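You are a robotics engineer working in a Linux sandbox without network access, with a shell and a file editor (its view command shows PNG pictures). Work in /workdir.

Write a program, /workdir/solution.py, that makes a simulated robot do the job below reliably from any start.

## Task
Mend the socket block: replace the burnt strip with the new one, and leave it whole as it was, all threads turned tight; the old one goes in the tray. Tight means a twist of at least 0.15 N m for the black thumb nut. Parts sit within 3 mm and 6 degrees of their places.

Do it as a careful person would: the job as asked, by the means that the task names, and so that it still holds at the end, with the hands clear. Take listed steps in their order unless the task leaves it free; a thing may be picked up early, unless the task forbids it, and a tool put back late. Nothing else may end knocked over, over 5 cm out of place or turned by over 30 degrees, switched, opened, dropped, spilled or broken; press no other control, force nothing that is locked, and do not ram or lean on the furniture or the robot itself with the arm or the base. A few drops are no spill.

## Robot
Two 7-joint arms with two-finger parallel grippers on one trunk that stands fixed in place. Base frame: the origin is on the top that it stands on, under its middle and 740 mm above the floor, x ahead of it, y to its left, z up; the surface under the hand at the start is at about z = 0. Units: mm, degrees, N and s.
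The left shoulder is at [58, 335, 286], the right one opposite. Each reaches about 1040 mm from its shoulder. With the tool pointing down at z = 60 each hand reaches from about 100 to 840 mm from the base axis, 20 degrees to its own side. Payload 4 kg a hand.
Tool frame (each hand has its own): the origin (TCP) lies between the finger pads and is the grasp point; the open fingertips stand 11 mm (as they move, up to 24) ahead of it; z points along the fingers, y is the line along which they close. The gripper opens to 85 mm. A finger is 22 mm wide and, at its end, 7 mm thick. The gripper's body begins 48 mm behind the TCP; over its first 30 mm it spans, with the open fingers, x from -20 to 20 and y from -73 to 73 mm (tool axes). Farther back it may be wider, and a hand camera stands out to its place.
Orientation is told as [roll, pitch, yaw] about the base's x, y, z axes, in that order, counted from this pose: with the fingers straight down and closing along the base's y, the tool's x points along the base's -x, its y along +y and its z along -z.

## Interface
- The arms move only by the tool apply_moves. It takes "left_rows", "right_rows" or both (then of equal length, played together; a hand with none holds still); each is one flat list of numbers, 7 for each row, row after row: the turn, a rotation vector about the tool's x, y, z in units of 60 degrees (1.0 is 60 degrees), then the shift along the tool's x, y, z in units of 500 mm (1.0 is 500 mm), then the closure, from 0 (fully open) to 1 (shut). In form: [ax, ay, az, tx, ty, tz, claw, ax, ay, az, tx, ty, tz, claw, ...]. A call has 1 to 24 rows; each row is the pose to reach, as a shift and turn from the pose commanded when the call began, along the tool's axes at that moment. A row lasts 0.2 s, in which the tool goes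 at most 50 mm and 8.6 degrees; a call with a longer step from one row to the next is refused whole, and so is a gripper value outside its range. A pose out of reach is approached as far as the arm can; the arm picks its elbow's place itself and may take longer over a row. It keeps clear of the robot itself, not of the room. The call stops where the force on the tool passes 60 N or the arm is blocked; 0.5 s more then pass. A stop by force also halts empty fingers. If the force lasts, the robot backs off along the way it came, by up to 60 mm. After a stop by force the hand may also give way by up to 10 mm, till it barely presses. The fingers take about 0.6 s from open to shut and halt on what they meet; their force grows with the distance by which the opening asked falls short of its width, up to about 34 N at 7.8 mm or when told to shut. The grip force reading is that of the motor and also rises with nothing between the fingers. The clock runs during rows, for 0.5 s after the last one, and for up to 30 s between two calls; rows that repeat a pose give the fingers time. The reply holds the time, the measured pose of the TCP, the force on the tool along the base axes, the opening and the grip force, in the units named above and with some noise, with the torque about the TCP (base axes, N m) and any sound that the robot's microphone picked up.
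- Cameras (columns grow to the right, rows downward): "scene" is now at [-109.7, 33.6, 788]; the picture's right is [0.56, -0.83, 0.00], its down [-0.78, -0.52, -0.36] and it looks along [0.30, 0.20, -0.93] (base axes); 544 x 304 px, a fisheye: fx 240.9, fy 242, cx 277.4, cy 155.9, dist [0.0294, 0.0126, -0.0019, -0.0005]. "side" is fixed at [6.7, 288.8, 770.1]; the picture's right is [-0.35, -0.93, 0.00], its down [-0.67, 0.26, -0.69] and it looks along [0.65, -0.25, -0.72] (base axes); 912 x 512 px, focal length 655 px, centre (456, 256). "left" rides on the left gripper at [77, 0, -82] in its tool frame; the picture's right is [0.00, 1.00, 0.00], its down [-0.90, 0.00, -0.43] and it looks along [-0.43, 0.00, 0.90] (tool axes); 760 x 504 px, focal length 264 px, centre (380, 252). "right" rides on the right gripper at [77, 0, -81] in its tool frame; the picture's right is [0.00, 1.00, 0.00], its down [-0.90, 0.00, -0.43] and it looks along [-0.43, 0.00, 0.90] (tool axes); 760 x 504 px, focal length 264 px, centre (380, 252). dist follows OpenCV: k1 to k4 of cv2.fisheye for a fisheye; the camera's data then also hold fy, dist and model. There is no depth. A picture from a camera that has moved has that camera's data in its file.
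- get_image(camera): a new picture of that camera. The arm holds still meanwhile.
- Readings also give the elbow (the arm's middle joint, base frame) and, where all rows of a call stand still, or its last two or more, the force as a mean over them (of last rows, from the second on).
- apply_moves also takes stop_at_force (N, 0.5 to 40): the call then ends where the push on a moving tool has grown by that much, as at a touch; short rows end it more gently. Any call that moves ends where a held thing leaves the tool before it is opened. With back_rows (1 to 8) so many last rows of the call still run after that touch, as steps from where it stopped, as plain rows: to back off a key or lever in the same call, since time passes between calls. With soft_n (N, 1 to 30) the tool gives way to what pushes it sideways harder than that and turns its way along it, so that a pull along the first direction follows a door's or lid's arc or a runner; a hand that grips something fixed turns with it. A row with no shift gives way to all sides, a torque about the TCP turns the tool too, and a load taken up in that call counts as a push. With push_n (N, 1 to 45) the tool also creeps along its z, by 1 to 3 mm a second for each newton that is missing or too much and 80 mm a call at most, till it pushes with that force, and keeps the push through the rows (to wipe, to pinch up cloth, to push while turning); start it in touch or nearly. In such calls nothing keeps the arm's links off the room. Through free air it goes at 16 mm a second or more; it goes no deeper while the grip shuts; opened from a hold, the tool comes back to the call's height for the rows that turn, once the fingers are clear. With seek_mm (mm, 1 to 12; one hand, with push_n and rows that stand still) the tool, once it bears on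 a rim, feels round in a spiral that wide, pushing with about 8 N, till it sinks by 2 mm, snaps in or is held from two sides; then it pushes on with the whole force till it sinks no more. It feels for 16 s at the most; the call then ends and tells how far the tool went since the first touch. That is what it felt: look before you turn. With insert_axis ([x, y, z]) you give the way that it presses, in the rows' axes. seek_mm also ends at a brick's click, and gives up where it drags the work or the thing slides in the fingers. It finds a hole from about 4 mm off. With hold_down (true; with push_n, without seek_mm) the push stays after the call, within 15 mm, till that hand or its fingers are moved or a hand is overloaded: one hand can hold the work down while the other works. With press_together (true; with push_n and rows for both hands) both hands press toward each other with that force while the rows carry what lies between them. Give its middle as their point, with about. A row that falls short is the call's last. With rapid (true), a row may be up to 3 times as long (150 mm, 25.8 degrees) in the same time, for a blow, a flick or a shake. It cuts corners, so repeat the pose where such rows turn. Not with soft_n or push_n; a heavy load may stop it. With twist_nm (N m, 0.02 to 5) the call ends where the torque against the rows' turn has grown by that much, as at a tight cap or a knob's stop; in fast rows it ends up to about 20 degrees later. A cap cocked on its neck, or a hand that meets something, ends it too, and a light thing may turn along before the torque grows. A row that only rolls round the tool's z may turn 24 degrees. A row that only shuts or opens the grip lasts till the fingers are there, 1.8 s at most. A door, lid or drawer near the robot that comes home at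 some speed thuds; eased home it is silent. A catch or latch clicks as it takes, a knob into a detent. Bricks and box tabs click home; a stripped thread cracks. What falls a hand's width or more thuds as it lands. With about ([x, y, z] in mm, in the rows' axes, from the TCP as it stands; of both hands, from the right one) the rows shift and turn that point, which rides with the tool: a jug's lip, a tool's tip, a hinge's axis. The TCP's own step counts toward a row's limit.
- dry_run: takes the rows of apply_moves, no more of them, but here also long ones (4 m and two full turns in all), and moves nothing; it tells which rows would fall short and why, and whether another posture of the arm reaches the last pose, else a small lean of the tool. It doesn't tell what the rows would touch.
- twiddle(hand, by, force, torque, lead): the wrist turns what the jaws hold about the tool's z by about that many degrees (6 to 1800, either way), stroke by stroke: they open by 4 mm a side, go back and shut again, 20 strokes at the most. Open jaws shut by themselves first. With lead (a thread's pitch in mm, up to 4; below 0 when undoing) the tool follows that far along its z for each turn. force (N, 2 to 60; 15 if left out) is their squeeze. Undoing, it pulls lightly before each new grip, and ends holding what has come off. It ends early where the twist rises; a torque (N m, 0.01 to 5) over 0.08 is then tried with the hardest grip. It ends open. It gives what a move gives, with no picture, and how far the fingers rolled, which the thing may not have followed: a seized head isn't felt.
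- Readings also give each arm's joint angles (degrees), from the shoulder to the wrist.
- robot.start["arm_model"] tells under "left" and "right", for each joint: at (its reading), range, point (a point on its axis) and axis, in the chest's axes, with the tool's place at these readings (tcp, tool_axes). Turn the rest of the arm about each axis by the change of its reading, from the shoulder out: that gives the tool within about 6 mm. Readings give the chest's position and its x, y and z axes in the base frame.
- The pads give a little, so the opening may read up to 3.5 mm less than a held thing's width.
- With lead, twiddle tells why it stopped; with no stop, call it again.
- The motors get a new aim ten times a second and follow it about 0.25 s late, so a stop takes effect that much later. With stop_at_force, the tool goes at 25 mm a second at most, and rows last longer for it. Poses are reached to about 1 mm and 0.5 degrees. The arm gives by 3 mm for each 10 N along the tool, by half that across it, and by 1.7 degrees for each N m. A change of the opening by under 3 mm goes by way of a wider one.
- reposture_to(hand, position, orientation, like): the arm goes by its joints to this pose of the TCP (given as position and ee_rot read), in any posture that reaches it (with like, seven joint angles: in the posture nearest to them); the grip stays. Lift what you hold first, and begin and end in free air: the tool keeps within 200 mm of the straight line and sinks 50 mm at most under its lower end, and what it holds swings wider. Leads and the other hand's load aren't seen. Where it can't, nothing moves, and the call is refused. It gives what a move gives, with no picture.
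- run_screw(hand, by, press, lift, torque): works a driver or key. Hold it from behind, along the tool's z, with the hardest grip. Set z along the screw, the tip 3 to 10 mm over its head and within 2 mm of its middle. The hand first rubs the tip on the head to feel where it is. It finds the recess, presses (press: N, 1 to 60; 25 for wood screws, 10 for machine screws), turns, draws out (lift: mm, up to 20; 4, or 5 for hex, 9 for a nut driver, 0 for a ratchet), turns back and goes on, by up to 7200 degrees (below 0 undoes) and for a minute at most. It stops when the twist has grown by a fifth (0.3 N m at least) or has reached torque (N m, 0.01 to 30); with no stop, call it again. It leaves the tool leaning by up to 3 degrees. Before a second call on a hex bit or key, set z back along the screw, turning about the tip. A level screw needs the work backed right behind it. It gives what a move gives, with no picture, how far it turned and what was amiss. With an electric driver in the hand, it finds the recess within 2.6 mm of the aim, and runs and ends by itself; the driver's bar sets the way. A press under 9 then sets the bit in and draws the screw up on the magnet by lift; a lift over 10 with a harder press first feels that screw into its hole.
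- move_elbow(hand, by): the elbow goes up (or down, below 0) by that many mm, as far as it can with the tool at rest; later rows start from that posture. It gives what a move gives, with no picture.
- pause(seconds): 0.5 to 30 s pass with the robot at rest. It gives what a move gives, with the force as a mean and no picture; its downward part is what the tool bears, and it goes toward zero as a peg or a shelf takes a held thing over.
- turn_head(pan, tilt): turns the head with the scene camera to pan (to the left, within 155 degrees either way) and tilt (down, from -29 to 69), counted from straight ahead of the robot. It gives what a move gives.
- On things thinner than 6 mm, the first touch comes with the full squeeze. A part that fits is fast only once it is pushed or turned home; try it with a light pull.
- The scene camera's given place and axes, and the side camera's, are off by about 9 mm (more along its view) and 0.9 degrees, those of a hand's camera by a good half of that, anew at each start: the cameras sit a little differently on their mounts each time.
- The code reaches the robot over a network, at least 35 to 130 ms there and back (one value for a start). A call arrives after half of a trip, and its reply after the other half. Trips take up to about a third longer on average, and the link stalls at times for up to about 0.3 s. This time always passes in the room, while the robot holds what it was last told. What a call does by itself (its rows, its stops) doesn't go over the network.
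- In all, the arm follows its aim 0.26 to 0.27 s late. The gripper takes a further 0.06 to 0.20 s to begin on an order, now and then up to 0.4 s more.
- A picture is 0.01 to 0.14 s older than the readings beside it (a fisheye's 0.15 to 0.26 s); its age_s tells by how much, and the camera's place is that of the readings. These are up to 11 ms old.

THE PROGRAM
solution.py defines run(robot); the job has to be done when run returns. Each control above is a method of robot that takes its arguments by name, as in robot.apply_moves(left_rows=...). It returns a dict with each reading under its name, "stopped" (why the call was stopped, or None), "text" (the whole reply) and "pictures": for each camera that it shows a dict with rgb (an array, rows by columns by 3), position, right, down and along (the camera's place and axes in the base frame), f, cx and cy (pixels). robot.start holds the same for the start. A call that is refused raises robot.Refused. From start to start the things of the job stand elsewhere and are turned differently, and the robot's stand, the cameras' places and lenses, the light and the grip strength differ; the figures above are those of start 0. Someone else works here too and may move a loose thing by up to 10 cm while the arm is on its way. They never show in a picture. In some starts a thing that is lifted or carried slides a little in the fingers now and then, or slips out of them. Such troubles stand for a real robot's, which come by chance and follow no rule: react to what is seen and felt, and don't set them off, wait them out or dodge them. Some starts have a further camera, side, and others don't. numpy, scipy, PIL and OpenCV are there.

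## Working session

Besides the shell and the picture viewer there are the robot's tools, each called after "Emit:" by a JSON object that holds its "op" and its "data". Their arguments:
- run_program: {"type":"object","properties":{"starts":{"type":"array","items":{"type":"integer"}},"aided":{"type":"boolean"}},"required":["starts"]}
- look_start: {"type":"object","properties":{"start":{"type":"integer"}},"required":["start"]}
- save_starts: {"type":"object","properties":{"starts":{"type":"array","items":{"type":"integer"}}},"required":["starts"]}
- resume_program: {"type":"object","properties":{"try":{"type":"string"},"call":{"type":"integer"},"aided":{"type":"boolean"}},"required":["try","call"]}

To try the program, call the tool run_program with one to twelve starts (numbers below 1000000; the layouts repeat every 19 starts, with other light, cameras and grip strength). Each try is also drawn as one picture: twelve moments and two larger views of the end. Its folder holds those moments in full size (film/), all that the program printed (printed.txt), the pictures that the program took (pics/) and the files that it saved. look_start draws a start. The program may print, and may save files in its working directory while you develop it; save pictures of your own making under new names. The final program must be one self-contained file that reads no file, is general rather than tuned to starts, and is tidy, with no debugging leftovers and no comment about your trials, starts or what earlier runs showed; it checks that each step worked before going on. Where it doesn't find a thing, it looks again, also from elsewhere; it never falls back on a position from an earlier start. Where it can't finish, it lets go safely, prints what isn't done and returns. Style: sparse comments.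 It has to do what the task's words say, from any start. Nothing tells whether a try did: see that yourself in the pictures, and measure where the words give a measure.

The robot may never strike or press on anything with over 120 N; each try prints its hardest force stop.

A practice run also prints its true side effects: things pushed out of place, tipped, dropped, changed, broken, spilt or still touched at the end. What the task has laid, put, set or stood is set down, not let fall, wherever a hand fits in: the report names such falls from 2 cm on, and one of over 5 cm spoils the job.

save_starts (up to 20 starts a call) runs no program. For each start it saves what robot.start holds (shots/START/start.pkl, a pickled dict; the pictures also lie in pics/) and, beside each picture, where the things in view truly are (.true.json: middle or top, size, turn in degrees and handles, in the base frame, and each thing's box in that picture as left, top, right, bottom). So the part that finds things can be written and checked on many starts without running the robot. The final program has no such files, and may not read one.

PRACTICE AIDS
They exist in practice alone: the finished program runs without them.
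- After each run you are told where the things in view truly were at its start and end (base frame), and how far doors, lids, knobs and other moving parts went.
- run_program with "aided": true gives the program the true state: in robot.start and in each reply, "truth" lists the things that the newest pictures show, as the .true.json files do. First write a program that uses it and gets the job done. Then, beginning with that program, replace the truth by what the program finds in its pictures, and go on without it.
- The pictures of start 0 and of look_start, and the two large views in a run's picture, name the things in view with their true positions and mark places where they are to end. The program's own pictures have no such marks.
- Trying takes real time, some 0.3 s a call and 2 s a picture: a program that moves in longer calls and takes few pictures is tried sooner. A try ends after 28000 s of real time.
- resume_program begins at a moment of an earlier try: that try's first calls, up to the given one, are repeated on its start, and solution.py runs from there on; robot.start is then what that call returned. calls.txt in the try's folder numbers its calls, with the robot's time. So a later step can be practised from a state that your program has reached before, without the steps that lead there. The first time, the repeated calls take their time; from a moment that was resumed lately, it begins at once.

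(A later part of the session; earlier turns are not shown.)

```bash
cd /workdir && cat src/b_parts.py src/c_sight.py
```

```text
# ---------------------------------------------------------------- the things

class Look:
    """What shows of a thing in one colour: convex pieces, each added to (1) or cut from (0) those before."""

    def __init__(self, colour, *pieces):
        self.colour, self.pieces = colour, pieces
        self.corners = np.vstack([corners for corners, _ in pieces])

    def repeated(self, shifts):
        return Look(self.colour, *[(corners + shift, solid) for shift in shifts for corners, solid in self.pieces])


class Kind:
    """A sort of thing: its size, its sharp marks, its rougher outline, and how the fingers take it."""

    def __init__(self, name, size, marks, outline=(), held=0, opening=0, clear=0, grips=(0,), period=180):
        self.name, self.size, self.period = name, size, period
        self.marks, self.looks = marks, [*marks, *outline]
        self.held, self.opening, self.clear, self.grips = held, opening, clear, grips
        length, width, height = size
        self.long = length > 100
        along, across = (np.linspace(4 - d / 2, d / 2 - 4, int(d // 14) + 2) for d in (length, width))
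        self.balls = np.array([(x, y, z, 4) for x in along for y in across for z in (4, height - 4)])


# Places in the block's frame, whose origin is on the table.
OUTLETS, STUDS, CHANNEL = (70, 0, -70), (131, -131), 14
BOARD_TOP, BASE_TOP, OUTLET_FOOT, COVER_TOP, OUTLET_TOP, STUD_TOP = 10, 18, 34, 42, 52, 54
BOARD = np.array([(-410, -200), (410, 80)])
TRAY_FLOOR = 4
PITCH, THREAD = 1., 6.
TIGHT = .25

PINS = Look('pin', *[(piece + ACROSS * side * v, 1) for side in (-1, 1)
                     for piece, v in ((rounded(4.4, 4.4, 2.2, 18, 18), 9.4), (box(7.8, 1.8, 18, 18), 6.2))])
FACE = Look('white', (rounded(42, 38, 4, 18, 18), 1))
SHELL = Look('orange', (rounded(300, 58, 3, 24), 1), *[(box(42.5, 38.5, 24, 24) + AHEAD * u, 0) for u in OUTLETS])
INSERTS = [box(39, 8, 10.5, 10.5) + AHEAD * u for u in OUTLETS]
RIBS = [box(length, 12, 15, 10) + AHEAD * u for u, length in ((-95, 10), (-35, 30), (35, 30), (95, 10))]
SEATS = [(u, 0, OUTLET_FOOT) for u in OUTLETS]

NUT = Kind('thumb nut', (26, 26, 15),
           [Look('slate', (rounded(24.6, 24.6, 12.3, 15, 15, 5), 1), (rounded(6.4, 6.4, 3.2, 15, 15, 4), 0))],
           [Look('black', (rounded(24.6, 24.6, 12.3, 15, 0, 5), 1))], held=25, opening=40, clear=2, period=15)
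COVER = Kind('cover', (300, 58, 24), [SHELL], held=58, opening=78, clear=9)
OUTLET = Kind('outlet', (50, 46, 18), [PINS], [FACE], held=38, opening=56, clear=8.5)
NEW = Kind('new strip', (200, 12, 15), [Look('red', (box(200, 12, 10), 1), *product(INSERTS, [0]), *product(RIBS, [1])),
                                        Look('brass', *product(INSERTS, [1]), *product(RIBS, [0]))],
           held=12, opening=30, clear=7.5, grips=(-35, 35))
BURNT = Kind('burnt strip', (200, 12, 15), [Look('scorched', *product(INSERTS, [1]), *product(RIBS, [0]))],
             held=12, opening=22, clear=7.5, grips=(-35, 35))
TRAY = Kind('tray', (240, 85, 22), [Look('grey', (np.vstack([rounded(240, 85, 9, 22, 22), box(228, 74, 0)]), 1))])
BASE = Kind('base of the block', (300, 58, BASE_TOP), [Look('grey', (box(300, 58, BASE_TOP, BOARD_TOP), 1))])
BLOCK = Kind('socket block', (300, 58, OUTLET_TOP), [PINS.repeated(SEATS)], [FACE.repeated(SEATS)])
LEAFLET = Look('paper', (np.array([(x, y, z) for x in (-210., 210.) for y, z in ((96, 0), (-96, 0), (-39, 265))]), 1))


class Part:
    def __init__(self, kind, home, pose):
        self.kind, self.home, self.pose, self.spot = kind, flat(home), pose, None

    def solid(self, pose=None):
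        return Solid((pose or self.pose).at(box(*self.kind.size)))


def board_inset(block, points):
    """How far inside the repair board's edge the points lie."""
    local = block.local(points)[..., :2]
    return np.minimum(local - BOARD[0], BOARD[1] - local).min(-1)


# ---------------------------------------------------------------- seeing

# Which of a thing's own three shifts and three turns a fit may change.
LYING, HELD, FREE = [0, 1, 5], [0, 2, 4], [0, 1, 2, 3, 4, 5]


def ramp(value, low, high):
    return np.clip((value - low) / (high - low), 0, 1)


def finger_hulls(width):
    tip, half = tip_ahead(width), width / 2
    pad = [(x, half + y, tip - z) for x in (-11, 11) for y, z in ((0, 0), (7.5, 0), (0, 38), (14, 38))]
    links = [(x, half + y, tip - z) for x in (-18, 18) for y, z in ((0, 38), (20, 40), (28, 52))]
    links += [(x, y, z) for x in (-20, 20) for y, z in ((0, -85), (46 + width / 4, -58), (45, -100))]
    return [np.array(hull) * (1, side, 1) for hull in (pad, links) for side in (-1, 1)] + [box(44, 70, -55, -100)]


class Shot:
    """A picture and its camera. Colours are counted from that of the wood in it."""

    def __init__(self, picture):
        self.given = Pose(picture['position'], np.array([picture[axis] for axis in ('right', 'down', 'along')]).T)
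        self.camera = self.given
        self.focal = np.array([picture['f'], picture.get('fy', picture['f'])])
        self.centre = np.array([picture['cx'], picture['cy']]) - .5
        self.fisheye = picture['dist'] if picture.get('model') == 'fisheye' else None
        rgb = np.float32(picture['rgb']) + 4
        sample = np.log(rgb[::4, ::4].reshape(-1, 3))
        sample = sample[sample[:, 1] > np.log(40)]
        tint, wood = sample - sample[:, 1:2], np.array([.14, 0, -.3])
        for within in (.16, .1, .08):
            near = norm(tint - wood) < within
            wood = np.median(tint[near], axis=0)
        self.rgb = rgb / np.float32(np.exp(wood + np.median(sample[near, 1])))
        self.seen, self.maps = np.ones(rgb.shape[:2], bool), {}

    def colour(self, name):
        if name not in self.maps:
            r, g, b = np.moveaxis(self.rgb, 2, 0)

            def pin():
                around = cv2.morphologyEx(self.rgb, cv2.MORPH_CLOSE, np.ones((21, 21)))
                return (ramp(1 - g / around[..., 1], .1, .6) * ramp(around[..., 1], .75, .9)
                        * ramp(around[..., 2] / around[..., 0], 1.15, 1.3) * ramp(b / r, 1.05, 1.2))
            self.maps[name] = {
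                'red': lambda: ramp(r / g, 1.2, 2.2) * ramp(b / g, .7, .95),
                'brass': lambda: ramp(b / g, .85, .55) * ramp(r / g, 1.8, 1.3),
                'orange': lambda: ramp(r - g, .08, .22) * ramp(b / g, 1.25, 1.1),
                'grey': lambda: ramp(b / r, 1.08, 1.35),
                'paper': lambda: ramp(b / r, 1.08, 1.3) * ramp(g, .9, 1.15),
                'white': lambda: ramp(b / r, 1.08, 1.3) * ramp(g, 1.1, 1.4),
                'slate': lambda: ramp(b / r, 1.1, 1.45) * ramp(g, .12, .26) * ramp(g, .9, .7),
                'black': lambda: ramp(2.5 * r - 1.5 * b, .6, .25) * ramp(g, .9, .65),
                'scorched': lambda: ramp(b / r, 1.25, .95) * ramp(r, .65, .5),
                'wood': lambda: ramp(np.hypot(np.log(r / g), np.log(b / g)), .24, .16) * ramp(g, .45, .6),
                'pin': pin}[name]()
        return self.maps[name]

    def pixels(self, points):
        local = self.camera.local(points)
        if self.fisheye is None:
            return local[..., :2] / np.maximum(local[..., 2:], 1e-3) * self.focal + self.centre
        out = norm(local[..., :2])[..., None] + 1e-9
        angle = np.arctan2(out, local[..., 2:])
        return local[..., :2] / out * angle * np.polyval([*self.fisheye[::-1], 1], angle ** 2) * self.focal + self.centre

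    def around(self, corners, margin, stride=1):
        """The pixels, as columns and rows, of the box around these points."""
        pixels, size = self.pixels(corners), self.seen.shape[::-1]
        low, high = (np.clip(end, 0, size).astype(int) for end in (pixels.min(0) - margin, pixels.max(0) + margin))
        return np.mgrid[low[0]:high[0]:stride, low[1]:high[1]:stride].reshape(2, -1).T

    def depth(self, pieces, pose, pixels):
        """How many pixels deep inside the outline of the pieces each pixel lies."""
        rays, depth = (pixels - self.centre) / self.focal, np.full(len(pixels), -99.)
        for corners, solid in pieces:
            planes = ConvexHull(np.vstack([self.camera.local(pose.at(corners)), np.zeros(3)])).equations
            sides = planes[np.abs(planes[:, 3]) < 1e-6]
            sides = sides / norm(sides[:, :2])[:, None] * self.focal[0]
            outside = (sides[:, :2] @ rays.T + sides[:, 2:3]).max(0)
            depth = np.maximum(depth, -outside) if solid else np.minimum(depth, outside)
        return depth

    def hide(self, corners, pose, margin=2):
        pixels = self.around(pose.at(corners), margin)
        column, row = pixels[self.depth([(corners, 1)], pose, pixels) > -margin].T
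        self.seen[row, column] = False

    def sample(self, colour, points):
        """The colour's strength at these points of the room, and whether they are in view."""
        pixels = np.float32(self.pixels(points).clip(-9, 9999))
        return [cv2.remap(np.float32(image), pixels, None, cv2.INTER_LINEAR)
                for image in (self.colour(colour) * self.seen, self.seen)]


def fit(looks, shots, pose, ways, blurs=(3., 1.5, .7)):
    """Moves the pose till the looks cover their colours in the shots."""
    def moved(x):
        change = np.zeros(6)
        change[ways] = x
        return pose @ Pose(change[:3], spin(change[3:]))
    x = np.zeros(len(ways))
    for blur in blurs:
        bands = []
        for look, shot in product(looks, shots):
            pixels = shot.around(moved(x).at(look.corners), 4 * blur, 1 + int(blur / 1.4))
            pixels = pixels[np.abs(shot.depth(look.pieces, moved(x), pixels)) < 2.5 * blur + 1]
            pixels = pixels[shot.seen[pixels[:, 1], pixels[:, 0]]]
            image = cv2.GaussianBlur(shot.colour(look.colour), (0, 0), blur)
            bands.append((look, shot, pixels, image[pixels[:, 1], pixels[:, 0]]))

        def misfit(x):
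            return np.concatenate([expit(shot.depth(look.pieces, moved(x), pixels) / (.6 * blur + .15)) - seen
                                   for look, shot, pixels, seen in bands] + [.05 * x])
        x = least_squares(misfit, x, loss='soft_l1', f_scale=.25, x_scale='jac', ftol=1e-4, max_nfev=10).x
    return moved(x)


def agreement(look, shots, pose):
    """How well, from 0 to 1, the look matches its colour, and what share of it is in view."""
    both = either = shown = 0
    for shot in shots:
        pixels = shot.around(pose.at(look.corners), 5)
        depth = shot.depth(look.pieces, pose, pixels)
        near = shot.seen[pixels[:, 1], pixels[:, 0]] & (depth > -4)
        model, image = expit(depth[near] / .4), shot.colour(look.colour)[pixels[near, 1], pixels[near, 0]]
        both, either = both + model @ image, either + model @ model + image @ image
        spread = np.linspace(look.corners.min(0), look.corners.max(0), 20)[None]
        shown = max(shown, shot.sample(look.colour, pose.at(spread))[1].mean())
    return 2 * both / max(either, 1), shown


def plan(look, heading, step, border):
    """The look as it shows from straight above, less a border that has to be free of its colour."""
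    size = int((norm(look.corners[:, :2]).max() + border) / step) + 2
    image = np.zeros((2 * size + 1, 2 * size + 1), np.uint8)
    for corners, solid in look.pieces:
        points = np.int32((flat(np.zeros(3), heading).at(corners)[:, :2] / step + size) * 16)
        cv2.fillConvexPoly(image, cv2.convexHull(points), solid, shift=4)
    zone = cv2.dilate(image, cv2.getStructuringElement(cv2.MORPH_ELLIPSE, (2 * round(border / step) + 1,) * 2))
    return (2 * np.float32(image) - zone) / image.sum()


def overhead(colour, shots, points):
    """The colour's strength at a grid of points, as a mean over the shots that show them."""
    strength, seen = np.sum([shot.sample(colour, points) for shot in shots], axis=0)
    return strength / np.maximum(seen, 1)


def square(radius, step):
    line = np.arange(-radius, radius + step, step)
    return np.dstack([*np.meshgrid(line, line), np.zeros((len(line), len(line)))])


def sightings(looks, shots, middle, radius, step, count=4):
    """The likeliest level poses for the looks within the radius, the best first."""
    reach, border = max(norm(look.corners[:, :2]).max() for look in looks), 3 * step
    offsets = square(radius + reach + border, step)
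    maps = [overhead(look.colour, shots, middle + offsets + UP * look.corners[:, 2].max()) for look in looks]
    best, turn = np.full(maps[0].shape, -9.), np.zeros(maps[0].shape)
    for heading in np.arange(0, 180, np.degrees(2.5 * step / reach)):
        score = np.mean([cv2.filter2D(image, -1, plan(look, heading, step, border), borderType=cv2.BORDER_CONSTANT)
                         for look, image in zip(looks, maps)], axis=0)
        best, turn = np.maximum(best, score), np.where(score > best, heading, turn)
    best[norm(offsets) > radius] = -9
    for _ in range(count):
        at = np.unravel_index(best.argmax(), best.shape)
        if best[at] > .1:
            yield flat(middle + offsets[at], turn[at])
        best[norm(offsets - offsets[at]) < 12 * step] = -9


def confirm(kind, shots, guess, ways=LYING):
    """The thing's pose next to the guess, and how surely it is there."""
    pose = fit(kind.marks, shots, guess, ways)
    match, shown = agreement(kind.marks[0], shots, pose)
    return pose, match * ramp(shown, .3, .6)


def find(kind, shots, near, radius, others=(), ways=LYING):
    """The pose of such a thing within the radius, on the same level and none of the others; or None."""
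    pose, sure = confirm(kind, shots, near, ways)
    if sure > .78 and norm((pose.p - near.p)[:2]) < 6:
        return pose
    found = []
    for guess in sightings(kind.looks, shots, near.p, radius, 2. if kind.long else 1.5):
        if all(norm((guess.p - other.p)[:2]) > 15 for other in others):
            guess = flat(guess.p, near.heading + wrap(guess.heading - near.heading, kind.period))
            pose, sure = confirm(kind, shots, guess, ways)
            if sure > .7:
                found.append((sure - norm(pose.p - near.p) / 3000, pose))
    return max(found, key=lambda entry: entry[0])[1] if found else None


def rough_blocks(shots):
    """Where the block may be, going by its orange cover and white outlets; each points away from the robot."""
    looks = [SHELL.repeated([UP * BASE_TOP]), Look('paper', *FACE.repeated(SEATS).pieces)]
    for pose in sightings(looks, shots, AHEAD * 300, 900, 4., 2):
        yield flat(pose.p, bearing(pose.p) + wrap(pose.heading - bearing(pose.p), 180))


def find_leaflet(shots, block):
    """The standing leaflet's pose, going by the edge of its front on the table; or None."""
    found = []
    for foot in sightings([Look('paper', (box(420, 120, 0), 1))], shots, block.p, 600, 6., 6):
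        facing = foot.heading + 180 * (foot.local(block.p)[1] < 0)
        pose = fit([LEAFLET], shots, flat(foot.p, facing) @ Pose(-ACROSS * 36), LYING, (8., 4., 2.))
        found.append((agreement(LEAFLET, shots, pose)[0], pose))
    sure, pose = max(found, key=lambda entry: entry[0], default=(0, None))
    return pose if sure > .7 else None


def bare_wood(shots, block):
    """A test of whether the shots show nothing but wood at given points."""
    radius, step = 500, 2.
    points = block.at(square(radius, step) + UP * BOARD_TOP / 2)
    wood = np.max([shot.sample('wood', points)[0] for shot in shots], axis=0)
    wood = cv2.medianBlur(np.uint8(wood > .5), 5)

    def bare(points):
        column, row = ((block.local(points)[:, :2] + radius) / step).astype(int).clip(0, len(wood) - 1).T
        return wood[row, column] > 0
    return bare


class Eyes:
    def __init__(self, rig):
        self.rig, self.mount, self.leaflet = rig, Pose(np.zeros(3)), None
        self.first = {name: Shot(picture) for name, picture in rig.robot.start['pictures'].items()}
        self.hands = {arm: self.first[arm.side].given.inverse() @ arm.pose for arm in rig.arms}
        for arm in rig.arms:
            self.prepare(self.first[arm.side], arm, arm.width)

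    def picture(self, camera):
        return Shot(self.rig.robot.get_image(camera=camera)['pictures'][camera])

    def shoot(self, arm):
        shot = self.picture(arm.side)
        arm.pose = shot.given @ self.hands[arm]
        return self.prepare(shot, arm, arm.width)

    def prepare(self, shot, arm, width):
        shot.camera = shot.given @ self.mount
        shot.seen[:] = True
        for corners in finger_hulls(width):
            shot.hide(corners, shot.given @ self.hands[arm])
        if self.leaflet is not None:
            shot.hide(LEAFLET.corners, self.leaflet, 6)
        return shot

    def calibrate(self, shots, block):
        """Works out how the camera sits on its hand, and where the block is, from the outlets' pin holes."""
        pins, marks = np.array([(0, -8, 18), (0, 8, 18)]), []
        for shot, seat in product(shots, SEATS):
            outlet = find(OUTLET, [shot], block @ flat(seat), 25, ways=[2, *LYING])
            if outlet is not None:
                marks.append((shot, pins + seat, shot.pixels(outlet.at(pins))))
        if len(marks) < 12:
            raise Setback('the outlets do not show well enough')

        def poses(x):
            return Pose(x[:3], spin(x[3:6])), block @ flat(x[6:9], x[9])

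        def misfit(x):
            mount, block = poses(x)
            for shot in shots:
                shot.camera = shot.given @ mount
            return np.concatenate([(shot.pixels(block.at(points)) - pixels).ravel() for shot, points, pixels in marks])
        result = least_squares(misfit, np.zeros(10), loss='soft_l1', f_scale=.3)
        if np.median(np.abs(result.fun)) > .5:
            raise Setback('the views of the block do not agree')
        self.mount, block = poses(result.x)
        self.residual = (len(marks), np.sqrt((result.fun ** 2).mean()))  # DEV
        return block
```

```bash
cd /workdir && cat src/d_job.py | head -420
```

```text
# ---------------------------------------------------------------- the job

class Job:
    def __init__(self, robot):
        self.rig = Rig(robot)
        self.eyes = Eyes(self.rig)
        self.solids = {'table': Solid(box(6000, 6000, 0, -100), 0)}
        self.parts, self.load, self.holding = [], None, None
        self.worker, self.helper = self.rig.arms

    # ---- moving about

    def obstacles(self, without=()):
        return ([solid for name, solid in self.solids.items() if name not in without]
                + [part.solid() for part in self.parts if part not in without and part is not self.load])

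    def gap(self, arm, q, solids, load=None):
        balls = arm.balls(q, arm.opening if load is None else arm.width)
        if load is not None:
            balls = np.vstack([balls, placed(arm.forward(q)[0], load)])
        other = self.rig.other(arm)
        gaps = [solid.gap(balls) for solid in solids] + [apart(balls, other.balls(other.q, other.width)) - 8]
        return -1e3 if arm is self.helper and self.wall.gap(balls) < 0 else min(gaps)

    def passes(self, arm, postures, solids, load=None, margin=6., ends=()):
        """Whether the arm keeps the margin all along, or as much of it as it has at the given ends."""
        if not postures:
            return False
        margin = min([margin] + [self.gap(arm, postures[end], solids) - 1.5 for end in ends])
        return all(self.gap(arm, q, solids, load) >= margin for q in postures)

    def posture(self, arm, pose, solids=None, margin=0.):
        solids = self.obstacles() if solids is None else solids
        for swivel in (0, -20, 20, -40, 40):
            q = arm.solve(pose, swivel)
            if q is not None and self.gap(arm, q, solids) >= margin:
                return q
        return None

    def travel(self, arm, pose, goal=None):
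        """Takes the empty hand to a pose in free air: in straight lines if it can, else by its joints."""
        solids = self.obstacles()
        goal = self.posture(arm, pose, solids) if goal is None else goal
        if goal is None:
            raise Setback(f'the {arm.side} arm has no room for a pose')

        def raised(start, height):
            return start.moved(UP * max(0, height - start.p[2]))
        for stops in ([pose], [raised(arm.aim, 120), raised(pose, 120), pose]):
            way = [step for a, b in zip([arm.aim] + stops, stops) for step in between(a, b, 15, 6)]
            postures = arm.trace(arm.q, [arm.aim] + way)
            if postures and np.abs(postures[-1] - goal).max() < 40 and self.passes(arm, postures, solids, ends=(0, -1)):
                for stop in stops:
                    if norm(stop.p - arm.aim.p) > 1 or stop is pose:
                        arm.go(stop)
                return
        for vias, back, out in product(([], [self.resting(arm, goal)]), (0, 60, 130), (0, 60, 130)):
            leave, arrive = self.drawn_back(arm, arm.aim, out), self.drawn_back(arm, pose, back)
            first = arm.trace(arm.q, [arm.aim] + between(arm.aim, leave, 15))
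            last = arm.trace(goal, [pose] + between(pose, arrive, 15))
            if not all(self.passes(arm, leg, solids, ends=(0,)) for leg in (first, last)):
                continue
            stops = [first[-1], *vias, last[-1]]
            path = [q for a, b in zip(stops, stops[1:]) for q in np.linspace(a, b, 2 + int(np.abs(b - a).max() / 2))]
            if self.passes(arm, path, solids, margin=20):
                if out:
                    arm.go(leave)
                for q in stops[1:]:
                    arm.swing(q)
                arm.go(pose, 25)
                return
        raise Setback(f'the {arm.side} arm has no clear way')

    @staticmethod
    def drawn_back(arm, pose, by):
        outward = arm.wrist(pose) * (1, 1, 0)
        return pose.moved(UP * by - outward / norm(outward) * np.clip(norm(outward) - 660, 0, by / 3))

    def resting(self, arm, q):
        """A folded posture, high up and turned a little inward of the block's line."""
        inward = -np.sign(self.block.local(arm.shoulder)[1] - self.block.local(self.rig.other(arm).shoulder)[1])
        return np.array([(self.block.heading + 12 * inward) * arm.axes[0, 2], 4, 0, 70, 0, 106, np.clip(q[6], -140, 140)])

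    def rest(self, arm):
        q = self.resting(arm, arm.q)
        if np.abs(arm.q - q).max() > 3:
            self.travel(arm, arm.forward(q)[0], q)

    def back_off(self, arm, by=45.):
        for way in (UP * by, UP * by * .7 - arm.aim.R[:, 2] * by, -arm.aim.R[:, 2] * by):
            if arm.trace(arm.q, between(arm.aim, arm.aim.moved(way), 10)):
                break
        arm.shift(way, 20)

    # ---- looking

    def view(self, point, distance, heading=None, leans=(0, 17, 35, 50, 65), tag=''):
        """Takes the worker's camera to where it sees the point clear of the fingers."""
        arm = self.worker
        if arm.opening < 85:
            arm.grip(85.)
        azimuth = arm.azimuth(point)
        headings = [azimuth, azimuth - 30, azimuth + 30] if heading is None else [heading, azimuth]
        for back, heading, lean in product((distance, distance + 70), headings, leans):
            R = tool(heading, lean)
            ray = R @ spin(-ACROSS * (17 if distance < 200 else 24)) @ UP
            pose = Pose(point - ray * back - R @ (77, 0, -82), R)
            q = self.posture(arm, pose, margin=15)
            if q is not None:
                self.travel(arm, pose, q)
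                return self.eyes.shoot(arm, tag)
        raise Setback('there is no place to look from')

    def survey(self):
        self.block = self.eyes.rough_block()
        self.worker, self.helper = sorted(self.rig.arms, key=lambda arm: norm(arm.shoulder - self.block.p))
        outer = self.block.local(self.helper.shoulder)[1]
        # The room beyond the helper's shoulder is unknown, so that arm stays on this side of it.
        self.wall = Solid(self.block.at(box(6000, 200, 2000) + ACROSS * (outer + np.sign(outer) * 175)), 0)
        self.wall.margin = min(0, self.wall.gap(self.helper.balls(self.helper.q, 85)) - 5)
        self.solids['unseen'] = Solid(self.block.at(box(900, 900, 80)))
        self.helper.shift(UP * max(0, 400 - self.helper.pose.p[2]))
        self.rest(self.helper)
        shots = []
        for place, heading, lean in (((-150, 40, 260), 0, 20), ((20, 30, 230), -10, 35), ((-10, 0, 120), 0, 20),
                                     ((0, 20, 110), -80, 0), ((-20, 0, 110), 0, 0), ((0, -20, 110), 80, 0)):
            self.travel(self.worker, self.block @ Pose(place, tool(heading, lean)))
            shots.append(self.eyes.shoot(self.worker, 'survey'))
        self.block = self.eyes.calibrate(shots, self.block)
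        del self.solids['unseen']
        self.furnish()
        self.solids['leaflet'] = Solid(self.eyes.leaflet(shots, self.block).at(LEAFLET), 8)
        self.note_tray(self.eyes.tray(shots, self.block))
        self.bare = self.eyes.bare(shots, self.block)

        def part(kind, u, v, z):
            return Part(kind, (u, v, z), self.block @ flat((u, v, z)))
        self.nuts = [part(NUT, u, 0, COVER_TOP) for u in STUDS]
        self.outlets = [part(OUTLET, u, 0, OUTLET_FOOT) for u in OUTLETS]
        self.cover = part(COVER, 0, 0, BASE_TOP)
        self.burnt, self.new = (part(kind, 0, CHANNEL, BASE_TOP) for kind in (BURNT, NEW))
        self.new.pose = self.eyes.find(NEW, shots, self.block, 700, self.block)
        self.parts = [*self.nuts, *self.outlets, self.cover, self.burnt, self.new]

    def furnish(self):
        def solid(corners, u=0., v=0.):
            return Solid(self.block.at(corners + (u, v, 0)))
        self.solids.update(board=Solid(self.block.at(box(*(BOARD[1] - BOARD[0]), BOARD_TOP) + (*BOARD.mean(0), 0)), 0),
                           cleats=solid(box(320, 76, 16)), base=solid(box(300, 56, 37)),
                           cord=solid(box(150, 90, 28), -135, 35))
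        self.solids.update({f'stud {u}': solid(box(18, 18, STUD_TOP), u) for u in STUDS})

    def note_tray(self, pose):
        self.tray, self.solids['tray'] = pose, Solid(pose.at(box(*TRAY)))

    def locate(self, part):
        kind = part.kind
        others = [other.pose for other in self.parts if other.kind is kind and other is not part]
        for _ in range(3):
            long = kind.size[0] > 100
            heading = self.block.heading + wrap(part.pose.heading - self.block.heading, 180)
            shot = self.view(part.pose.at(UP * kind.size[2]), 240 if long else 165,
                             heading if long and abs(wrap(heading - self.block.heading)) < 40 else self.block.heading,
                             (17, 35, 50, 65, 0) if long else (0, 17, 35, 50, 65), tag='locate ' + kind.name)
            found = self.eyes.find(kind, [shot], part.pose, 200, self.block, others)
            if found is None:
                raise Setback(f'the {kind.name} is not where it was')
            shifted, part.pose = norm(found.p - part.pose.p), found
            note('located', kind.name, found.p, round(found.heading, 1), 'shift %.1f' % shifted)
            if shifted < 25:
                return

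    def at_home(self, part, within=3.):
        home = self.block @ part.home
        return norm(part.pose.p - home.p) < within and abs(wrap(part.pose.heading - home.heading, part.kind.period)) < 8

    def check_base(self):
        shot = self.view(self.block.at((0, 0, BASE_TOP)), 240, self.block.heading, (17, 35, 0), tag='base')
        self.block = self.eyes.base(shot, self.block)
        note('base', self.block.p, self.block.heading)
        self.furnish()

    # ---- places to put things down

    def floor(self, points):
        """The height of the one bare, level surface under all these points, or None."""
        inset = board_inset(self.block, points)
        if not self.bare(points).all():
            return None
        return BOARD_TOP if inset.min() > 4 else 0. if inset.max() < -4 else None

    def choose_spot(self, part):
        kind = part.kind
        lean = self.plan_strokes(part)[0] if kind is NUT else 0
        taken = self.obstacles(('table', 'board', part))
        taken += [other.solid(other.spot) for other in self.parts if other.spot and other is not part]
        length, width = kind.size[0] + 24, max(kind.size[1] + 24, kind.opening + 30)
        room = np.array([(x, y, 8, 4) for x in np.linspace(-length / 2, length / 2, int(length // 10) + 1)
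                         for y in np.linspace(-width / 2, width / 2, int(width // 10) + 1)])
        side = np.sign(self.block.local(self.worker.shoulder)[1])

        def cost(place):
            return norm(place - part.home.p[:2]) + 150 * (place[1] * side < 80)
        for u, v in sorted(product(range(-300, 301, 10), range(-300, 301, 10)), key=cost):
            spot = self.block @ flat((u, v, 0))
            z = self.floor(spot.at(room[:, :3]))
            if z is None:
                continue
            spot = spot.moved(UP * z)
            reach = norm(self.worker.wrist(pinch(spot.p, self.usual_heading(kind, spot.p), lean, 20, kind.held)))
            if 290 < reach < 715 and all(solid.gap(placed(spot, room)) > 0 for solid in taken):
                part.spot = spot
                note('spot', kind.name, u, v, z)
                return
        raise Stuck(f'there is no room to put down the {kind.name}')

    # ---- taking and putting

    def tool_for(self, kind, held, target, heading):
        """The tool pose that brings the held part to the target, by the symmetry nearest to the heading."""
        pose = target @ held.inverse()
        now = bearing(pose.R[:, 1]) + 90
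        return pose.turned(wrap(heading - now) - wrap(heading - now, kind.period), target.p)

    def usual_heading(self, kind, point):
        return self.worker.azimuth(point) if kind is NUT else self.block.heading

    def choose_grip(self, part, pose, target, leans=(0, 12), slack=0.):
        kind, arm = part.kind, self.worker
        seated = norm(pose.p - self.block.at(part.home.p)) < 8
        solids = [] if seated else self.obstacles((part,))
        usual = self.usual_heading(kind, pose.p)
        headings = [usual + off for off in (0, -30, 30, -60, 60, 90)] if kind is NUT else \
            sorted((pose.heading, pose.heading + 180), key=lambda h: abs(wrap(h - usual)))
        for lean, heading in product(leans, headings):
            for point in sorted(pose.at(np.outer(kind.grips, AHEAD)), key=lambda p: norm(p - arm.shoulder)):
                grip = pinch(point, heading, lean, kind.clear, kind.held)
                there = self.tool_for(kind, grip.inverse() @ pose, target, self.usual_heading(kind, target.p))
                outward = arm.wrist(grip) / norm(arm.wrist(grip)) * slack
                if (abs(wrap(heading - arm.azimuth(point))) < 125
                        and all(solid.gap(placed(grip, hand_balls(kind.opening))) > 0 for solid in solids)
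                        and all(arm.solve(end.moved(UP * up)) is not None
                                for end in (grip.moved(outward), there) for up in (0, 45))):
                    return grip, point
        return None

    def reach_for(self, arm, grip, opening, away=UP * 45, goal=None):
        arm.opening = opening
        self.travel(arm, grip.moved(away), goal)
        arm.settle(grip.moved(away * .4), 1.)
        if arm.go(arm.corrected(grip), 5, stop_at_force=8):
            raise Setback('the fingers met something on their way down')
        if norm(arm.pose.p - grip.p) > 1:
            arm.go(arm.corrected(grip))

    def close_on(self, arm, part, point):
        arm.grip(0.)
        if abs(arm.width - part.kind.held) > 4:
            raise Setback(f'the fingers did not close on the {part.kind.name}')
        # The pads square the part up and centre it.
        across = arm.pose.R[:, 1]
        pose = part.pose.turned(wrap(bearing(across) - 90 - part.pose.heading, part.kind.period), point)
        pose = pose.moved(across * (across @ (arm.pose.p - pose.p)))
        self.carrier, self.load, self.held = arm, part, arm.pose.inverse() @ pose
        note('closed', part.kind.name, arm.pose.p, arm.width, 'held', self.held.p)

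    def take(self, part, target, leans=(0, 12)):
        choice = self.choose_grip(part, part.pose, target, leans)
        if choice is None:
            raise Setback(f'the hand can not get at the {part.kind.name}')
        self.reach_for(self.worker, choice[0], part.kind.opening)
        self.close_on(self.worker, part, choice[1])

    def lowest_way(self, arm, q, start, end, load, solids):
        """The corners of the lowest level way that clears everything, with the part in hand."""
        bottoms = [placed(pose, load)[:, 2].min() - 4 for pose in (start, end)]
        aside = self.block.R[:, 1] * (self.block.R[:, 1] @ (end.p - start.p))
        for height in np.arange(max(bottoms) + 8, 100, 4):
            a, b = (pose.moved(UP * (height - bottom)) for pose, bottom in zip((start, end), bottoms))
            for corners in ([a, b], [a, a.moved(aside), b], [a, b.moved(-aside), b]):
                level = [a] + [pose for leg in zip(corners, corners[1:]) for pose in between(*leg, 12, 4)]
                if any(solid.gap(placed(pose, load)) < 4 for pose in level for solid in solids):
                    continue
                rise = between(start, a, 15)
                postures = arm.trace(q, rise + level + between(b, end, 15))
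                if (postures and np.abs(np.diff(postures, axis=0)).max() < 9
                        and self.passes(arm, postures[len(rise):len(rise) + len(level)], solids, load, 3)):
                    return corners
        return None

    def carry(self, arm, end):
        """Lifts the held part and carries it low, to above where the tool pose puts it."""
        load = placed(self.held, self.load.kind.balls)
        way = self.lowest_way(arm, arm.q, arm.pose, end, load, self.obstacles())
        if way is None:
            raise Setback(f'there is no way to carry the {self.load.kind.name}')
        arm.go(arm.corrected(way[0]), 8, rest=2)
        self.eyes.shoot(arm, 'lifted ' + self.load.kind.name)
        note('lifted', arm.pose.p, arm.force, arm.width)
        if arm.force[2] < -3:
            raise Setback(f'the {self.load.kind.name} does not come free')
        for corner in way[1:]:
            arm.go(corner, 25)
        self.still_held(arm)

    def still_held(self, arm):
        if abs(arm.width - self.load.kind.held) > 4:
            raise Setback(f'the {self.load.kind.name} slipped out of the fingers')

    def let_go(self, arm, opening=None):
        part, self.load = self.load, None
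        part.pose = arm.pose @ self.held
        arm.grip(opening or part.kind.opening)
        self.back_off(arm)

    def set_down(self, arm, end, opening=None):
        self.carry(arm, end)
        if arm.pose.p[2] > end.p[2] + 16:
            arm.go(end.moved(UP * 12), 10)
        self.eyes.shoot(arm, 'before setting ' + self.load.kind.name)
        touched = arm.go(arm.corrected(end.moved(-UP * 8)), 3, stop_at_force=3)
        note('set down', touched, arm.pose.p - end.p, arm.force)
        if not touched:
            raise Setback(f'nothing bears the {self.load.kind.name}')
        self.let_go(arm, opening)

    def park(self, part):
        self.set_down(self.worker, self.tool_for(part.kind, self.held, part.spot, self.usual_heading(part.kind, part.spot.p)))

    def lower_into_place(self, end, above, force):
        """Lines the held part up over its place and feels it in; the tool is to come to the end pose."""
        arm = self.worker
        arm.settle(end.moved(UP * above), .5, 8)
        self.eyes.shoot(arm, 'before seating ' + self.load.kind.name)
        for offset in ((0, 0), (0, 1.3), (0, -1.3), (1.5, 0), (-1.5, 0)):
            aim = end.moved(self.block.R @ (*offset, 0))
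            if any(offset):
                arm.settle(aim.moved(UP * above), .5, 4)
            arm.go(arm.corrected(aim.moved(-UP * 5)), 2, stop_at_force=force)
            self.still_held(arm)
            note('seat', offset, arm.pose.p - end.p, arm.force, self.rig.heard)
            if arm.pose.p[2] - end.p[2] < 1.5:
                return
        raise Setback(f'the {self.load.kind.name} does not go into its place')

    def attempt(self, step, *arguments, tries=5):
        for _ in range(tries):
            try:
                return step(*arguments)
            except Setback as setback:
                print(f'{setback}; trying again')
                self.recover()
        raise Stuck('the step failed every time')

    def recover(self):
        for arm in self.rig.arms:
            note('recover', arm.pose.p, arm.width, arm.force)
        self.eyes.shoot(self.worker, 'recover')
        part = self.load
        for arm in self.rig.arms:
            if part is not None and arm is self.carrier:
                if abs(arm.width - part.kind.held) < 4:
                    arm.shift(-UP * 70, 3, stop_at_force=3)
                self.let_go(arm)
            elif arm.pose.p[2] < 110 and not (arm is self.helper and self.holding):
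                arm.grip(max(arm.opening, arm.width + 10))
                self.back_off(arm)

    # ---- the new strip

    def far_grips(self, strip):
        """Leaning pinches of the strip, the plainest first; a skew one swings it round as the fingers shut."""
        solids = self.obstacles((self.new,))
        options = []
        for arm, along, way, skew, lean in product(self.rig.arms, range(-84, 85, 12), (0, 180), range(-50, 51, 10),
                                                   (0, 20, 35, 45, 53, 60, 66)):
            point, heading = strip.at(AHEAD * along), strip.heading + way + skew
            astray = abs(wrap(heading - arm.azimuth(point)))
            if astray < 70 and abs(along) + 18 / np.cos(np.radians(skew)) + abs(skew) / 8 < 104:
                stretch = max(0, norm(arm.wrist(pinch(point, heading, lean, 3, NEW.held))) - 700)
                cost = abs(skew) + .7 * lean + .2 * abs(along) + .3 * astray + .7 * stretch + 35 * (arm is self.helper)
                options.append((cost, arm, point, heading, lean, skew))
        for _, arm, point, heading, lean, skew in sorted(options, key=lambda option: option[0]):
            opening = min(80, 34 + 40 * np.tan(np.radians(abs(skew))))
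            for clear in (3, 7):
                grip = pinch(point, heading, lean, clear, NEW.held)
                if arm.reaches(grip) and all(solid.gap(placed(grip, hand_balls(width))) > 0
                                             for width in (opening, NEW.held) for solid in solids):
                    swept = np.vstack([placed(strip.turned(angle, point), NEW.balls + (0, 0, 0, -2))
                                       for angle in np.linspace(0, skew, 6)[1:]])
                    if all(solid.gap(swept) > 0 for solid in solids[2:] if skew):
                        yield arm, grip, point, opening, strip.turned(skew, point)
                    break

    def stages(self):
        """Places on the board for the strip; those from which it can be fitted cost least."""
        solids, home = self.obstacles(('table', 'board', self.new)), self.block @ self.new.home
        away = norm(self.new.pose.p - self.worker.shoulder)
        stages = []
        for u, v, heading in product(range(-120, 321, 40), range(-170, 61, 20), range(-90, 90, 15)):
            pose = self.block @ flat((u, v, BOARD_TOP), heading)
            balls = placed(pose, NEW.balls)
            if board_inset(self.block, balls[:, :3]).min() < 10 or min(solid.gap(balls) for solid in solids) < 18:
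                continue
            distance = norm(pose.p - self.worker.shoulder)
            if self.choose_grip(self.new, pose, home, (0,), 12):
                stages.append((.3 * abs(heading), pose))
            elif self.choose_grip(self.new, pose, home, slack=12):
                stages.append((50 + .3 * abs(heading), pose))
            elif distance < away - 60:
                stages.append((distance, pose))
        return stages

    def plan_fetch(self):
        solids, stages = self.obstacles((self.new,)), self.stages()
        plans = []
        for count, (arm, grip, point, opening, strip) in enumerate(self.far_grips(self.new.pose)):
            if count > 80 or len(plans) > 5:
                break
            away = UP * 35 - grip.R[:, 2] * 20
```

```bash
cd /workdir && sed -n 420,720p src/d_job.py; cat src/c_truth.py
```

```text
            away = UP * 35 - grip.R[:, 2] * 20
            start = self.posture(arm, grip.moved(away), solids, 4)
            descent = start is not None and arm.trace(start, between(grip.moved(away), grip, 10))
            if not descent or self.gap(arm, descent[-1], solids) < 0:
                continue
            held = grip.inverse() @ strip
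            load, ends = placed(held, NEW.balls), []
            heading = bearing(grip.R[:, 1]) + 90
            for cost, stage in stages:
                end = self.tool_for(NEW, held, stage, heading)
                turn = abs(wrap(stage.heading - strip.heading, 180))
                ends.append((cost + .3 * norm(end.p - grip.p) + .5 * turn, end))
            ends = ((cost, end) for cost, end in sorted(ends, key=lambda entry: entry[0]) if arm.reaches(end)
                    and all(solid.gap(placed(end, hand_balls(30))) > 4 for solid in solids[2:]))
            for _, (cost, end) in zip(range(12), ends):
                if self.lowest_way(arm, descent[-1], grip, end, load, solids):
                    plans.append((cost, arm, grip, point, opening, away, start, end))
                    break
            if plans and plans[-1][0] < 400:
                break
        return min(plans, key=lambda plan: plan[0])[1:] if plans else None

    def fetch_strip(self):
        """Brings the new strip to where the worker can take it upright."""
        for _ in range(5):
            self.locate(self.new)
            if self.choose_grip(self.new, self.new.pose, self.block @ self.new.home):
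                return
            self.rest(self.worker)
            plan = self.plan_fetch()
            if plan is None:
                raise Setback('neither hand can get at the new strip')
            arm, grip, point, opening, away, start, end = plan
            note('fetch', arm.side, grip.p, bearing(grip.R[:, 1]) + 90, 'lean', np.degrees(np.arccos(-grip.R[2, 2])), opening, start, 'to', end.p, bearing(end.R[:, 1]) + 90)
            self.reach_for(arm, grip, opening, away, start)
            self.close_on(arm, self.new, point)
            self.set_down(arm, end)
            self.rest(self.helper)
        raise Setback('the new strip is still out of reach')

    # ---- the thumb nuts

    def plan_strokes(self, nut):
        """The lean, middle heading and half sweep of the longest strokes that the arm can give the nut."""
        arm, point = self.worker, self.block.at(nut.home.p)
        middle, best = arm.azimuth(point), None
        solids = [solid for name, solid in self.solids.items() if name == 'leaflet']
        for lean in (0, 20, 28):
            q = arm.solve(pinch(point + UP * 25, middle, lean, NUT.clear, NUT.held))
            for half in (150, 120, 90, 70, 60, 55, 50, 45, 40, 30) if q is not None else ():
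                ways = [self.stroke(point + UP * 25, lean, middle, middle + side * half, 0, 8) for side in (-1, 1)]
                if all(self.passes(arm, arm.trace(q, way), solids, margin=15) for way in ways):
                    best = (lean, middle, half) if best is None or half > best[2] + 15 else best
                    break
        if best is None:
            raise Stuck('a thumb nut is out of reach')
        return best

    @staticmethod
    def stroke(point, lean, start, end, rise, step):
        n = int(np.ceil(abs(end - start) / step))
        return [pinch(point + UP * rise * k / n, start + (end - start) * k / n, lean, NUT.clear, NUT.held)
                for k in range(1, n + 1)]

    def unscrew(self, nut):
        arm, point = self.worker, nut.pose.p.copy()
        lean, middle, half = self.plan_strokes(nut)
        note('strokes', lean, middle, half)
        start, end, lead = middle - half, middle + half, PITCH * half / 180
        step = 8 if lean else 22
        arm.opening = NUT.opening
        self.travel(arm, pinch(point + UP * 25, middle, lean, NUT.clear, NUT.held))
        arm.play(self.stroke(point + UP * 25, lean, middle, start, 0, step))
        arm.settle(pinch(point, start, lean, NUT.clear, NUT.held), .8, 8)
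        risen = 0.
        while risen < 2 * THREAD:
            here = point + UP * min(risen, THREAD)
            nut.pose = flat(here, start)
            self.close_on(arm, nut, here)
            self.load = None
            arm.play(self.stroke(here, lean, start, end, 0 if risen > THREAD or not lean else lead, step))
            risen += lead
            note('undo', round(risen, 2), arm.pose.p, arm.force, arm.torque)
            if risen > THREAD + .1:
                low = arm.aim
                arm.shift(UP * 4, 2, rest=3)
                note('pull', arm.pose.p, arm.force)
                if arm.force[2] > -1.5:
                    self.load = nut
                    return
                arm.go(low)
            arm.grip(NUT.opening)
            here = point + UP * min(risen, THREAD)
            arm.go(pinch(here, end, lean, NUT.clear, NUT.held)) if not lean else None
            arm.play(self.stroke(here, lean, end, start, 0, step))
        raise Setback('a thumb nut does not come off')

    def screw_on(self, nut, lean, middle, half):
        arm = self.worker
        point = self.block.at(nut.home.p)
        start, end, lead = middle + half, middle - half, PITCH * half / 180
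        fast = 8 if lean else 22
        left, heading = THREAD, bearing(arm.aim.R[:, 1]) + 90
        heading = middle + wrap(heading - middle)
        self.load = None
        while left > -THREAD:
            here = point + UP * max(left, 0)
            close = left - lead < 1.
            way = self.stroke(here, lean, heading, end, -lead * (lean > 0 and left > 0), 5 if close else fast)
            met = arm.play(way, twist_nm=.12)
            note('do', round(left, 2), met, bearing(arm.pose.R[:, 1]) + 90, arm.pose.p, arm.force, arm.torque, self.rig.last['stopped'])
            if met:
                for k in range(12):
                    arm.go(arm.aim.turned(-3, point), rest=2)
                    note('   creep', bearing(arm.pose.R[:, 1]) + 90, arm.force, arm.torque, arm.width, self.rig.last.get('heard'))
                    if arm.torque[2] > .3:
                        break
                nut.pose = flat(point)
                arm.grip(NUT.opening)
                self.back_off(arm)
                return
            left -= PITCH * (heading - end) / 360
            arm.grip(NUT.opening)
            here = point + UP * max(left, 0)
            arm.go(pinch(here, end, lean, NUT.clear, NUT.held)) if not lean else None
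            arm.play(self.stroke(here, lean, end, start, 0, fast))
            arm.grip(0.)
            heading = start
        raise Setback('a thumb nut does not draw tight')

    def remove_nut(self, nut):
        self.locate(nut)
        if norm((nut.pose.p - self.block.at(nut.home.p))[:2]) < 5:
            self.unscrew(nut)
        else:
            self.take(nut, nut.spot)
        self.park(nut)

    def fit_nut(self, nut):
        arm = self.worker
        lean, middle, half = self.plan_strokes(nut)
        self.locate(nut)
        target = (self.block @ nut.home).moved(UP * THREAD)
        self.take(nut, target, (lean,))
        end = self.tool_for(NUT, self.held, target, middle)
        self.carry(arm, end)
        self.lower_into_place(end, 9, 3)
        self.screw_on(nut, lean, middle, half)

    # ---- cover, outlets and strips

    def remove_cover(self):
        self.locate(self.cover)
        self.take(self.cover, self.cover.spot)
        self.park(self.cover)

    def hold_pose(self, u, heading, lean):
        z, width = (STUD_TOP - 11, 6) if u in STUDS else (OUTLET_TOP, 0)
        return pinch(self.block.at((u + (0 if u in STUDS else -2), 0, z)), self.block.heading + heading, lean, 0, width, 180)

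    def plan_hold(self, u, outlet):
        """The helper's pose and posture on the block that leave the worker the most room."""
        worker, helper = self.worker, self.helper
        grip = self.choose_grip(outlet, outlet.pose, outlet.spot)[0]
        there = self.tool_for(OUTLET, grip.inverse() @ outlet.pose, outlet.spot, self.block.heading)
        postures = [worker.solve(pose) for pose in (grip, grip.moved(UP * 45), there.moved(UP * 45), there)]
        balls = np.vstack([worker.balls(q, OUTLET.opening) for q in postures if q is not None])
        solids = [self.solids[name] for name in ('table', 'leaflet', 'tray')]
        options = []
        for heading, lean, swivel in product((-20, -10, 0, 10, 20), (30, 38), (-30, -15, 0, 15, 30)):
            pose = self.hold_pose(u, heading, lean)
            q = helper.solve(pose, swivel)
            if q is not None and helper.solve(pose.moved(UP * 30), swivel) is not None:
                own = helper.balls(q, 20)
                room = min(apart(own[:25], balls), 60) + min(apart(own, balls), 30)
                if min(solid.gap(own) for solid in solids) > 10 and self.wall.gap(own) > 0:
                    options.append((room - .05 * abs(swivel) - .05 * abs(heading), heading, lean, swivel, apart(own[:25], balls), apart(own, balls)))
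        if not options:
            raise Stuck('the other hand can not hold the block down')
        best = max(options)
        note('hold', best)
        return self.hold_pose(u, best[1], best[2]), best[3]

    def hold_block(self, u, outlet):
        arm = self.helper
        pose, swivel = self.plan_hold(u, outlet)
        arm.grip(20. if u in STUDS else 0.)
        above = pose.moved(UP * 30)
        self.travel(arm, above, arm.solve(above, swivel))
        arm.settle(pose.moved(UP * 14), 1.)
        if u in STUDS:
            arm.go(arm.corrected(pose), 4, stop_at_force=5)
            arm.grip(0.)
            if not 2 < arm.width < 10:
                raise Setback('the other hand missed the stud')
        elif not arm.go(arm.corrected(pose.moved(-UP * 5)), 3, stop_at_force=3):
            raise Setback('the other hand did not find the block')
        arm.play([arm.aim] * 4, push_n=12, hold_down=True, insert_axis=(-UP @ arm.aim.R).tolist())
        note('holding', arm.pose.p - pose.p, arm.force, arm.width, arm.q)
        arm.aim = arm.pose
        self.holding = u

    def release_block(self):
        if self.holding is not None:
            if self.holding in STUDS:
                self.helper.grip(20.)
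            self.holding = None
            self.helper.shift(UP * 30 - self.helper.aim.R[:, 2] * 10, 15)

    def remove_outlet(self, outlet):
        arm = self.worker
        u = OUTLETS[-1] if outlet is not self.outlets[-1] else STUDS[-1]
        if not self.at_home(outlet):
            self.release_block()
            self.rest(self.helper)
            self.locate(outlet)
        elif self.holding != u:
            self.release_block()
            self.travel(arm, pinch(outlet.spot.p + UP * 60, self.block.heading, 0, 0, 40))
            self.hold_block(u, outlet)
        self.take(outlet, outlet.spot)
        self.rig.heard = ''
        arm.shift(UP * 6, 2, rest=3)
        note('pulled', arm.force, self.rig.heard, self.helper.force)
        self.eyes.shoot(self.helper, 'helper')
        if arm.force[2] < -2:
            arm.shift(-UP * 6, 2)
            raise Setback('an outlet does not come off')
        self.park(outlet)

    def remove_outlets(self):
        self.check_base()
        for outlet in self.outlets:
            self.attempt(self.locate, outlet)
        for outlet in self.outlets:
            self.attempt(self.remove_outlet, outlet)
        self.release_block()
        self.rest(self.helper)

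    def discard_strip(self):
        shot = self.view(self.tray.p, 240, self.block.heading, (17, 0, 35), tag='tray')
        self.note_tray(self.eyes.tray([shot], self.block))
        self.check_base()
        self.locate(self.burnt)
        target = self.tray.moved(UP * TRAY_FLOOR)
        self.take(self.burnt, target)
        self.set_down(self.worker, self.tool_for(BURNT, self.held, target, self.block.heading))

    def fit(self, part, above, force):
        self.fetch_strip() if part is self.new else self.locate(part)
        target = self.block @ part.home
        self.take(part, target)
        end = self.tool_for(part.kind, self.held, target, self.block.heading)
        self.carry(self.worker, end)
        self.rig.heard = ''
        self.lower_into_place(end, above, force)
        self.let_go(self.worker, 22 if part is self.new else None)
        self.locate(part)
        if not self.at_home(part):
            raise Setback(f'the {part.kind.name} is not in its place')

    def mend(self):
        self.survey()
        self.attempt(self.fetch_strip)
        for part in (*self.outlets, *self.nuts, self.cover):
            self.choose_spot(part)
        for nut in self.nuts:
            self.attempt(self.remove_nut, nut)
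        self.attempt(self.remove_cover)
        self.remove_outlets()
        self.attempt(self.discard_strip)
        self.check_base()
        self.attempt(self.fit, self.new, 12, 5)
        for outlet in self.outlets:
            self.attempt(self.fit, outlet, 8, 8)
        self.check_base()
        self.attempt(self.fit, self.cover, 39, 5)
        for nut in reversed(self.nuts):
            self.attempt(self.fit_nut, nut)
        self.check_base()
        self.rest(self.worker)


def run(robot):
    job = Job(robot)
    global note
    def note(*a): print('%.0f' % job.rig.last['t'], *a, flush=True)
    try:
        job.mend()
    except (Stuck, Setback) as reason:
        print('Not done:', reason)
        raise
import pickle, time
np.set_printoptions(precision=1, suppress=True, linewidth=220)
LOG = []
NAMES = {'thumb nut': 'thumb nut', 'cover': 'block cover', 'outlet': 'white outlet', 'new strip': 'new strip', 'burnt strip': 'burnt strip'}
def tpose(t, hint=None):
    h = t['size'][2]
    yaw = t['yaw'] if hint is None else hint + wrap(t['yaw'] - hint, 180)
    return flat([t['centre'][0], t['centre'][1], (t['foot_top_z'][0] + t['foot_top_z'][1]) / 2 - h / 2], yaw)
class Eyes:
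    def __init__(self, rig): self.rig = rig; self.seen = {}
    def shoot(self, arm, tag=''):
        r = self.rig.robot.get_image(camera=arm.side)
        things = [t for t in r['truth'] if 'centre' in t]
        LOG.append(dict(tag=tag, cam=arm.side, truth=things, arms={a.side: (a.pose.p, a.pose.R, a.q, a.width) for a in self.rig.arms}))
        pickle.dump(LOG, open('log.pkl', 'wb'))
        return things
    def named(self, shots, name): return [t for s in shots for t in s if name in t['name']]
    def rough_block(self):
        t = [t for t in self.rig.robot.start['truth'] if 'block cover' in t['name'] and 'centre' in t][0]
        p = tpose(t, bearing(t['centre'])); p.p[2] = 0; return p
    def calibrate(self, shots, block):
        p = tpose(self.named(shots, 'block cover')[0], block.heading); p.p[2] = 0; return p
    def base(self, shot, block):
        o = self.named([shot], 'blue')
        if not o: return block
        p = tpose(o[0], block.heading); p = p.moved(p.R[:, 1] * 14); p.p[2] = 0; return p
    def leaflet(self, shots, block):
        t = self.named(shots, 'block leaflet')[0]; p = tpose(t, block.heading); p.p[2] = 0; return p
    def tray(self, shots, block):
        t = self.named(shots, 'tray')[0]; p = tpose(t, block.heading); p.p[2] = 10; return p
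    def find(self, kind, shots, near, radius, block, others=()):
        c = [tpose(t, near.heading) for t in self.named(shots, NAMES[kind.name])]
        c = [p for p in c if norm((p.p - near.p)[:2]) < radius and all(norm(p.p - o.p) > 12 for o in others)]
        return min(c, key=lambda p: norm(p.p - near.p), default=None)
    def bare(self, shots, block):
        def free(points):
            l = block.local(points)
            return (l[..., 1] < 330) & (l[..., 1] > -240)
        return free
```

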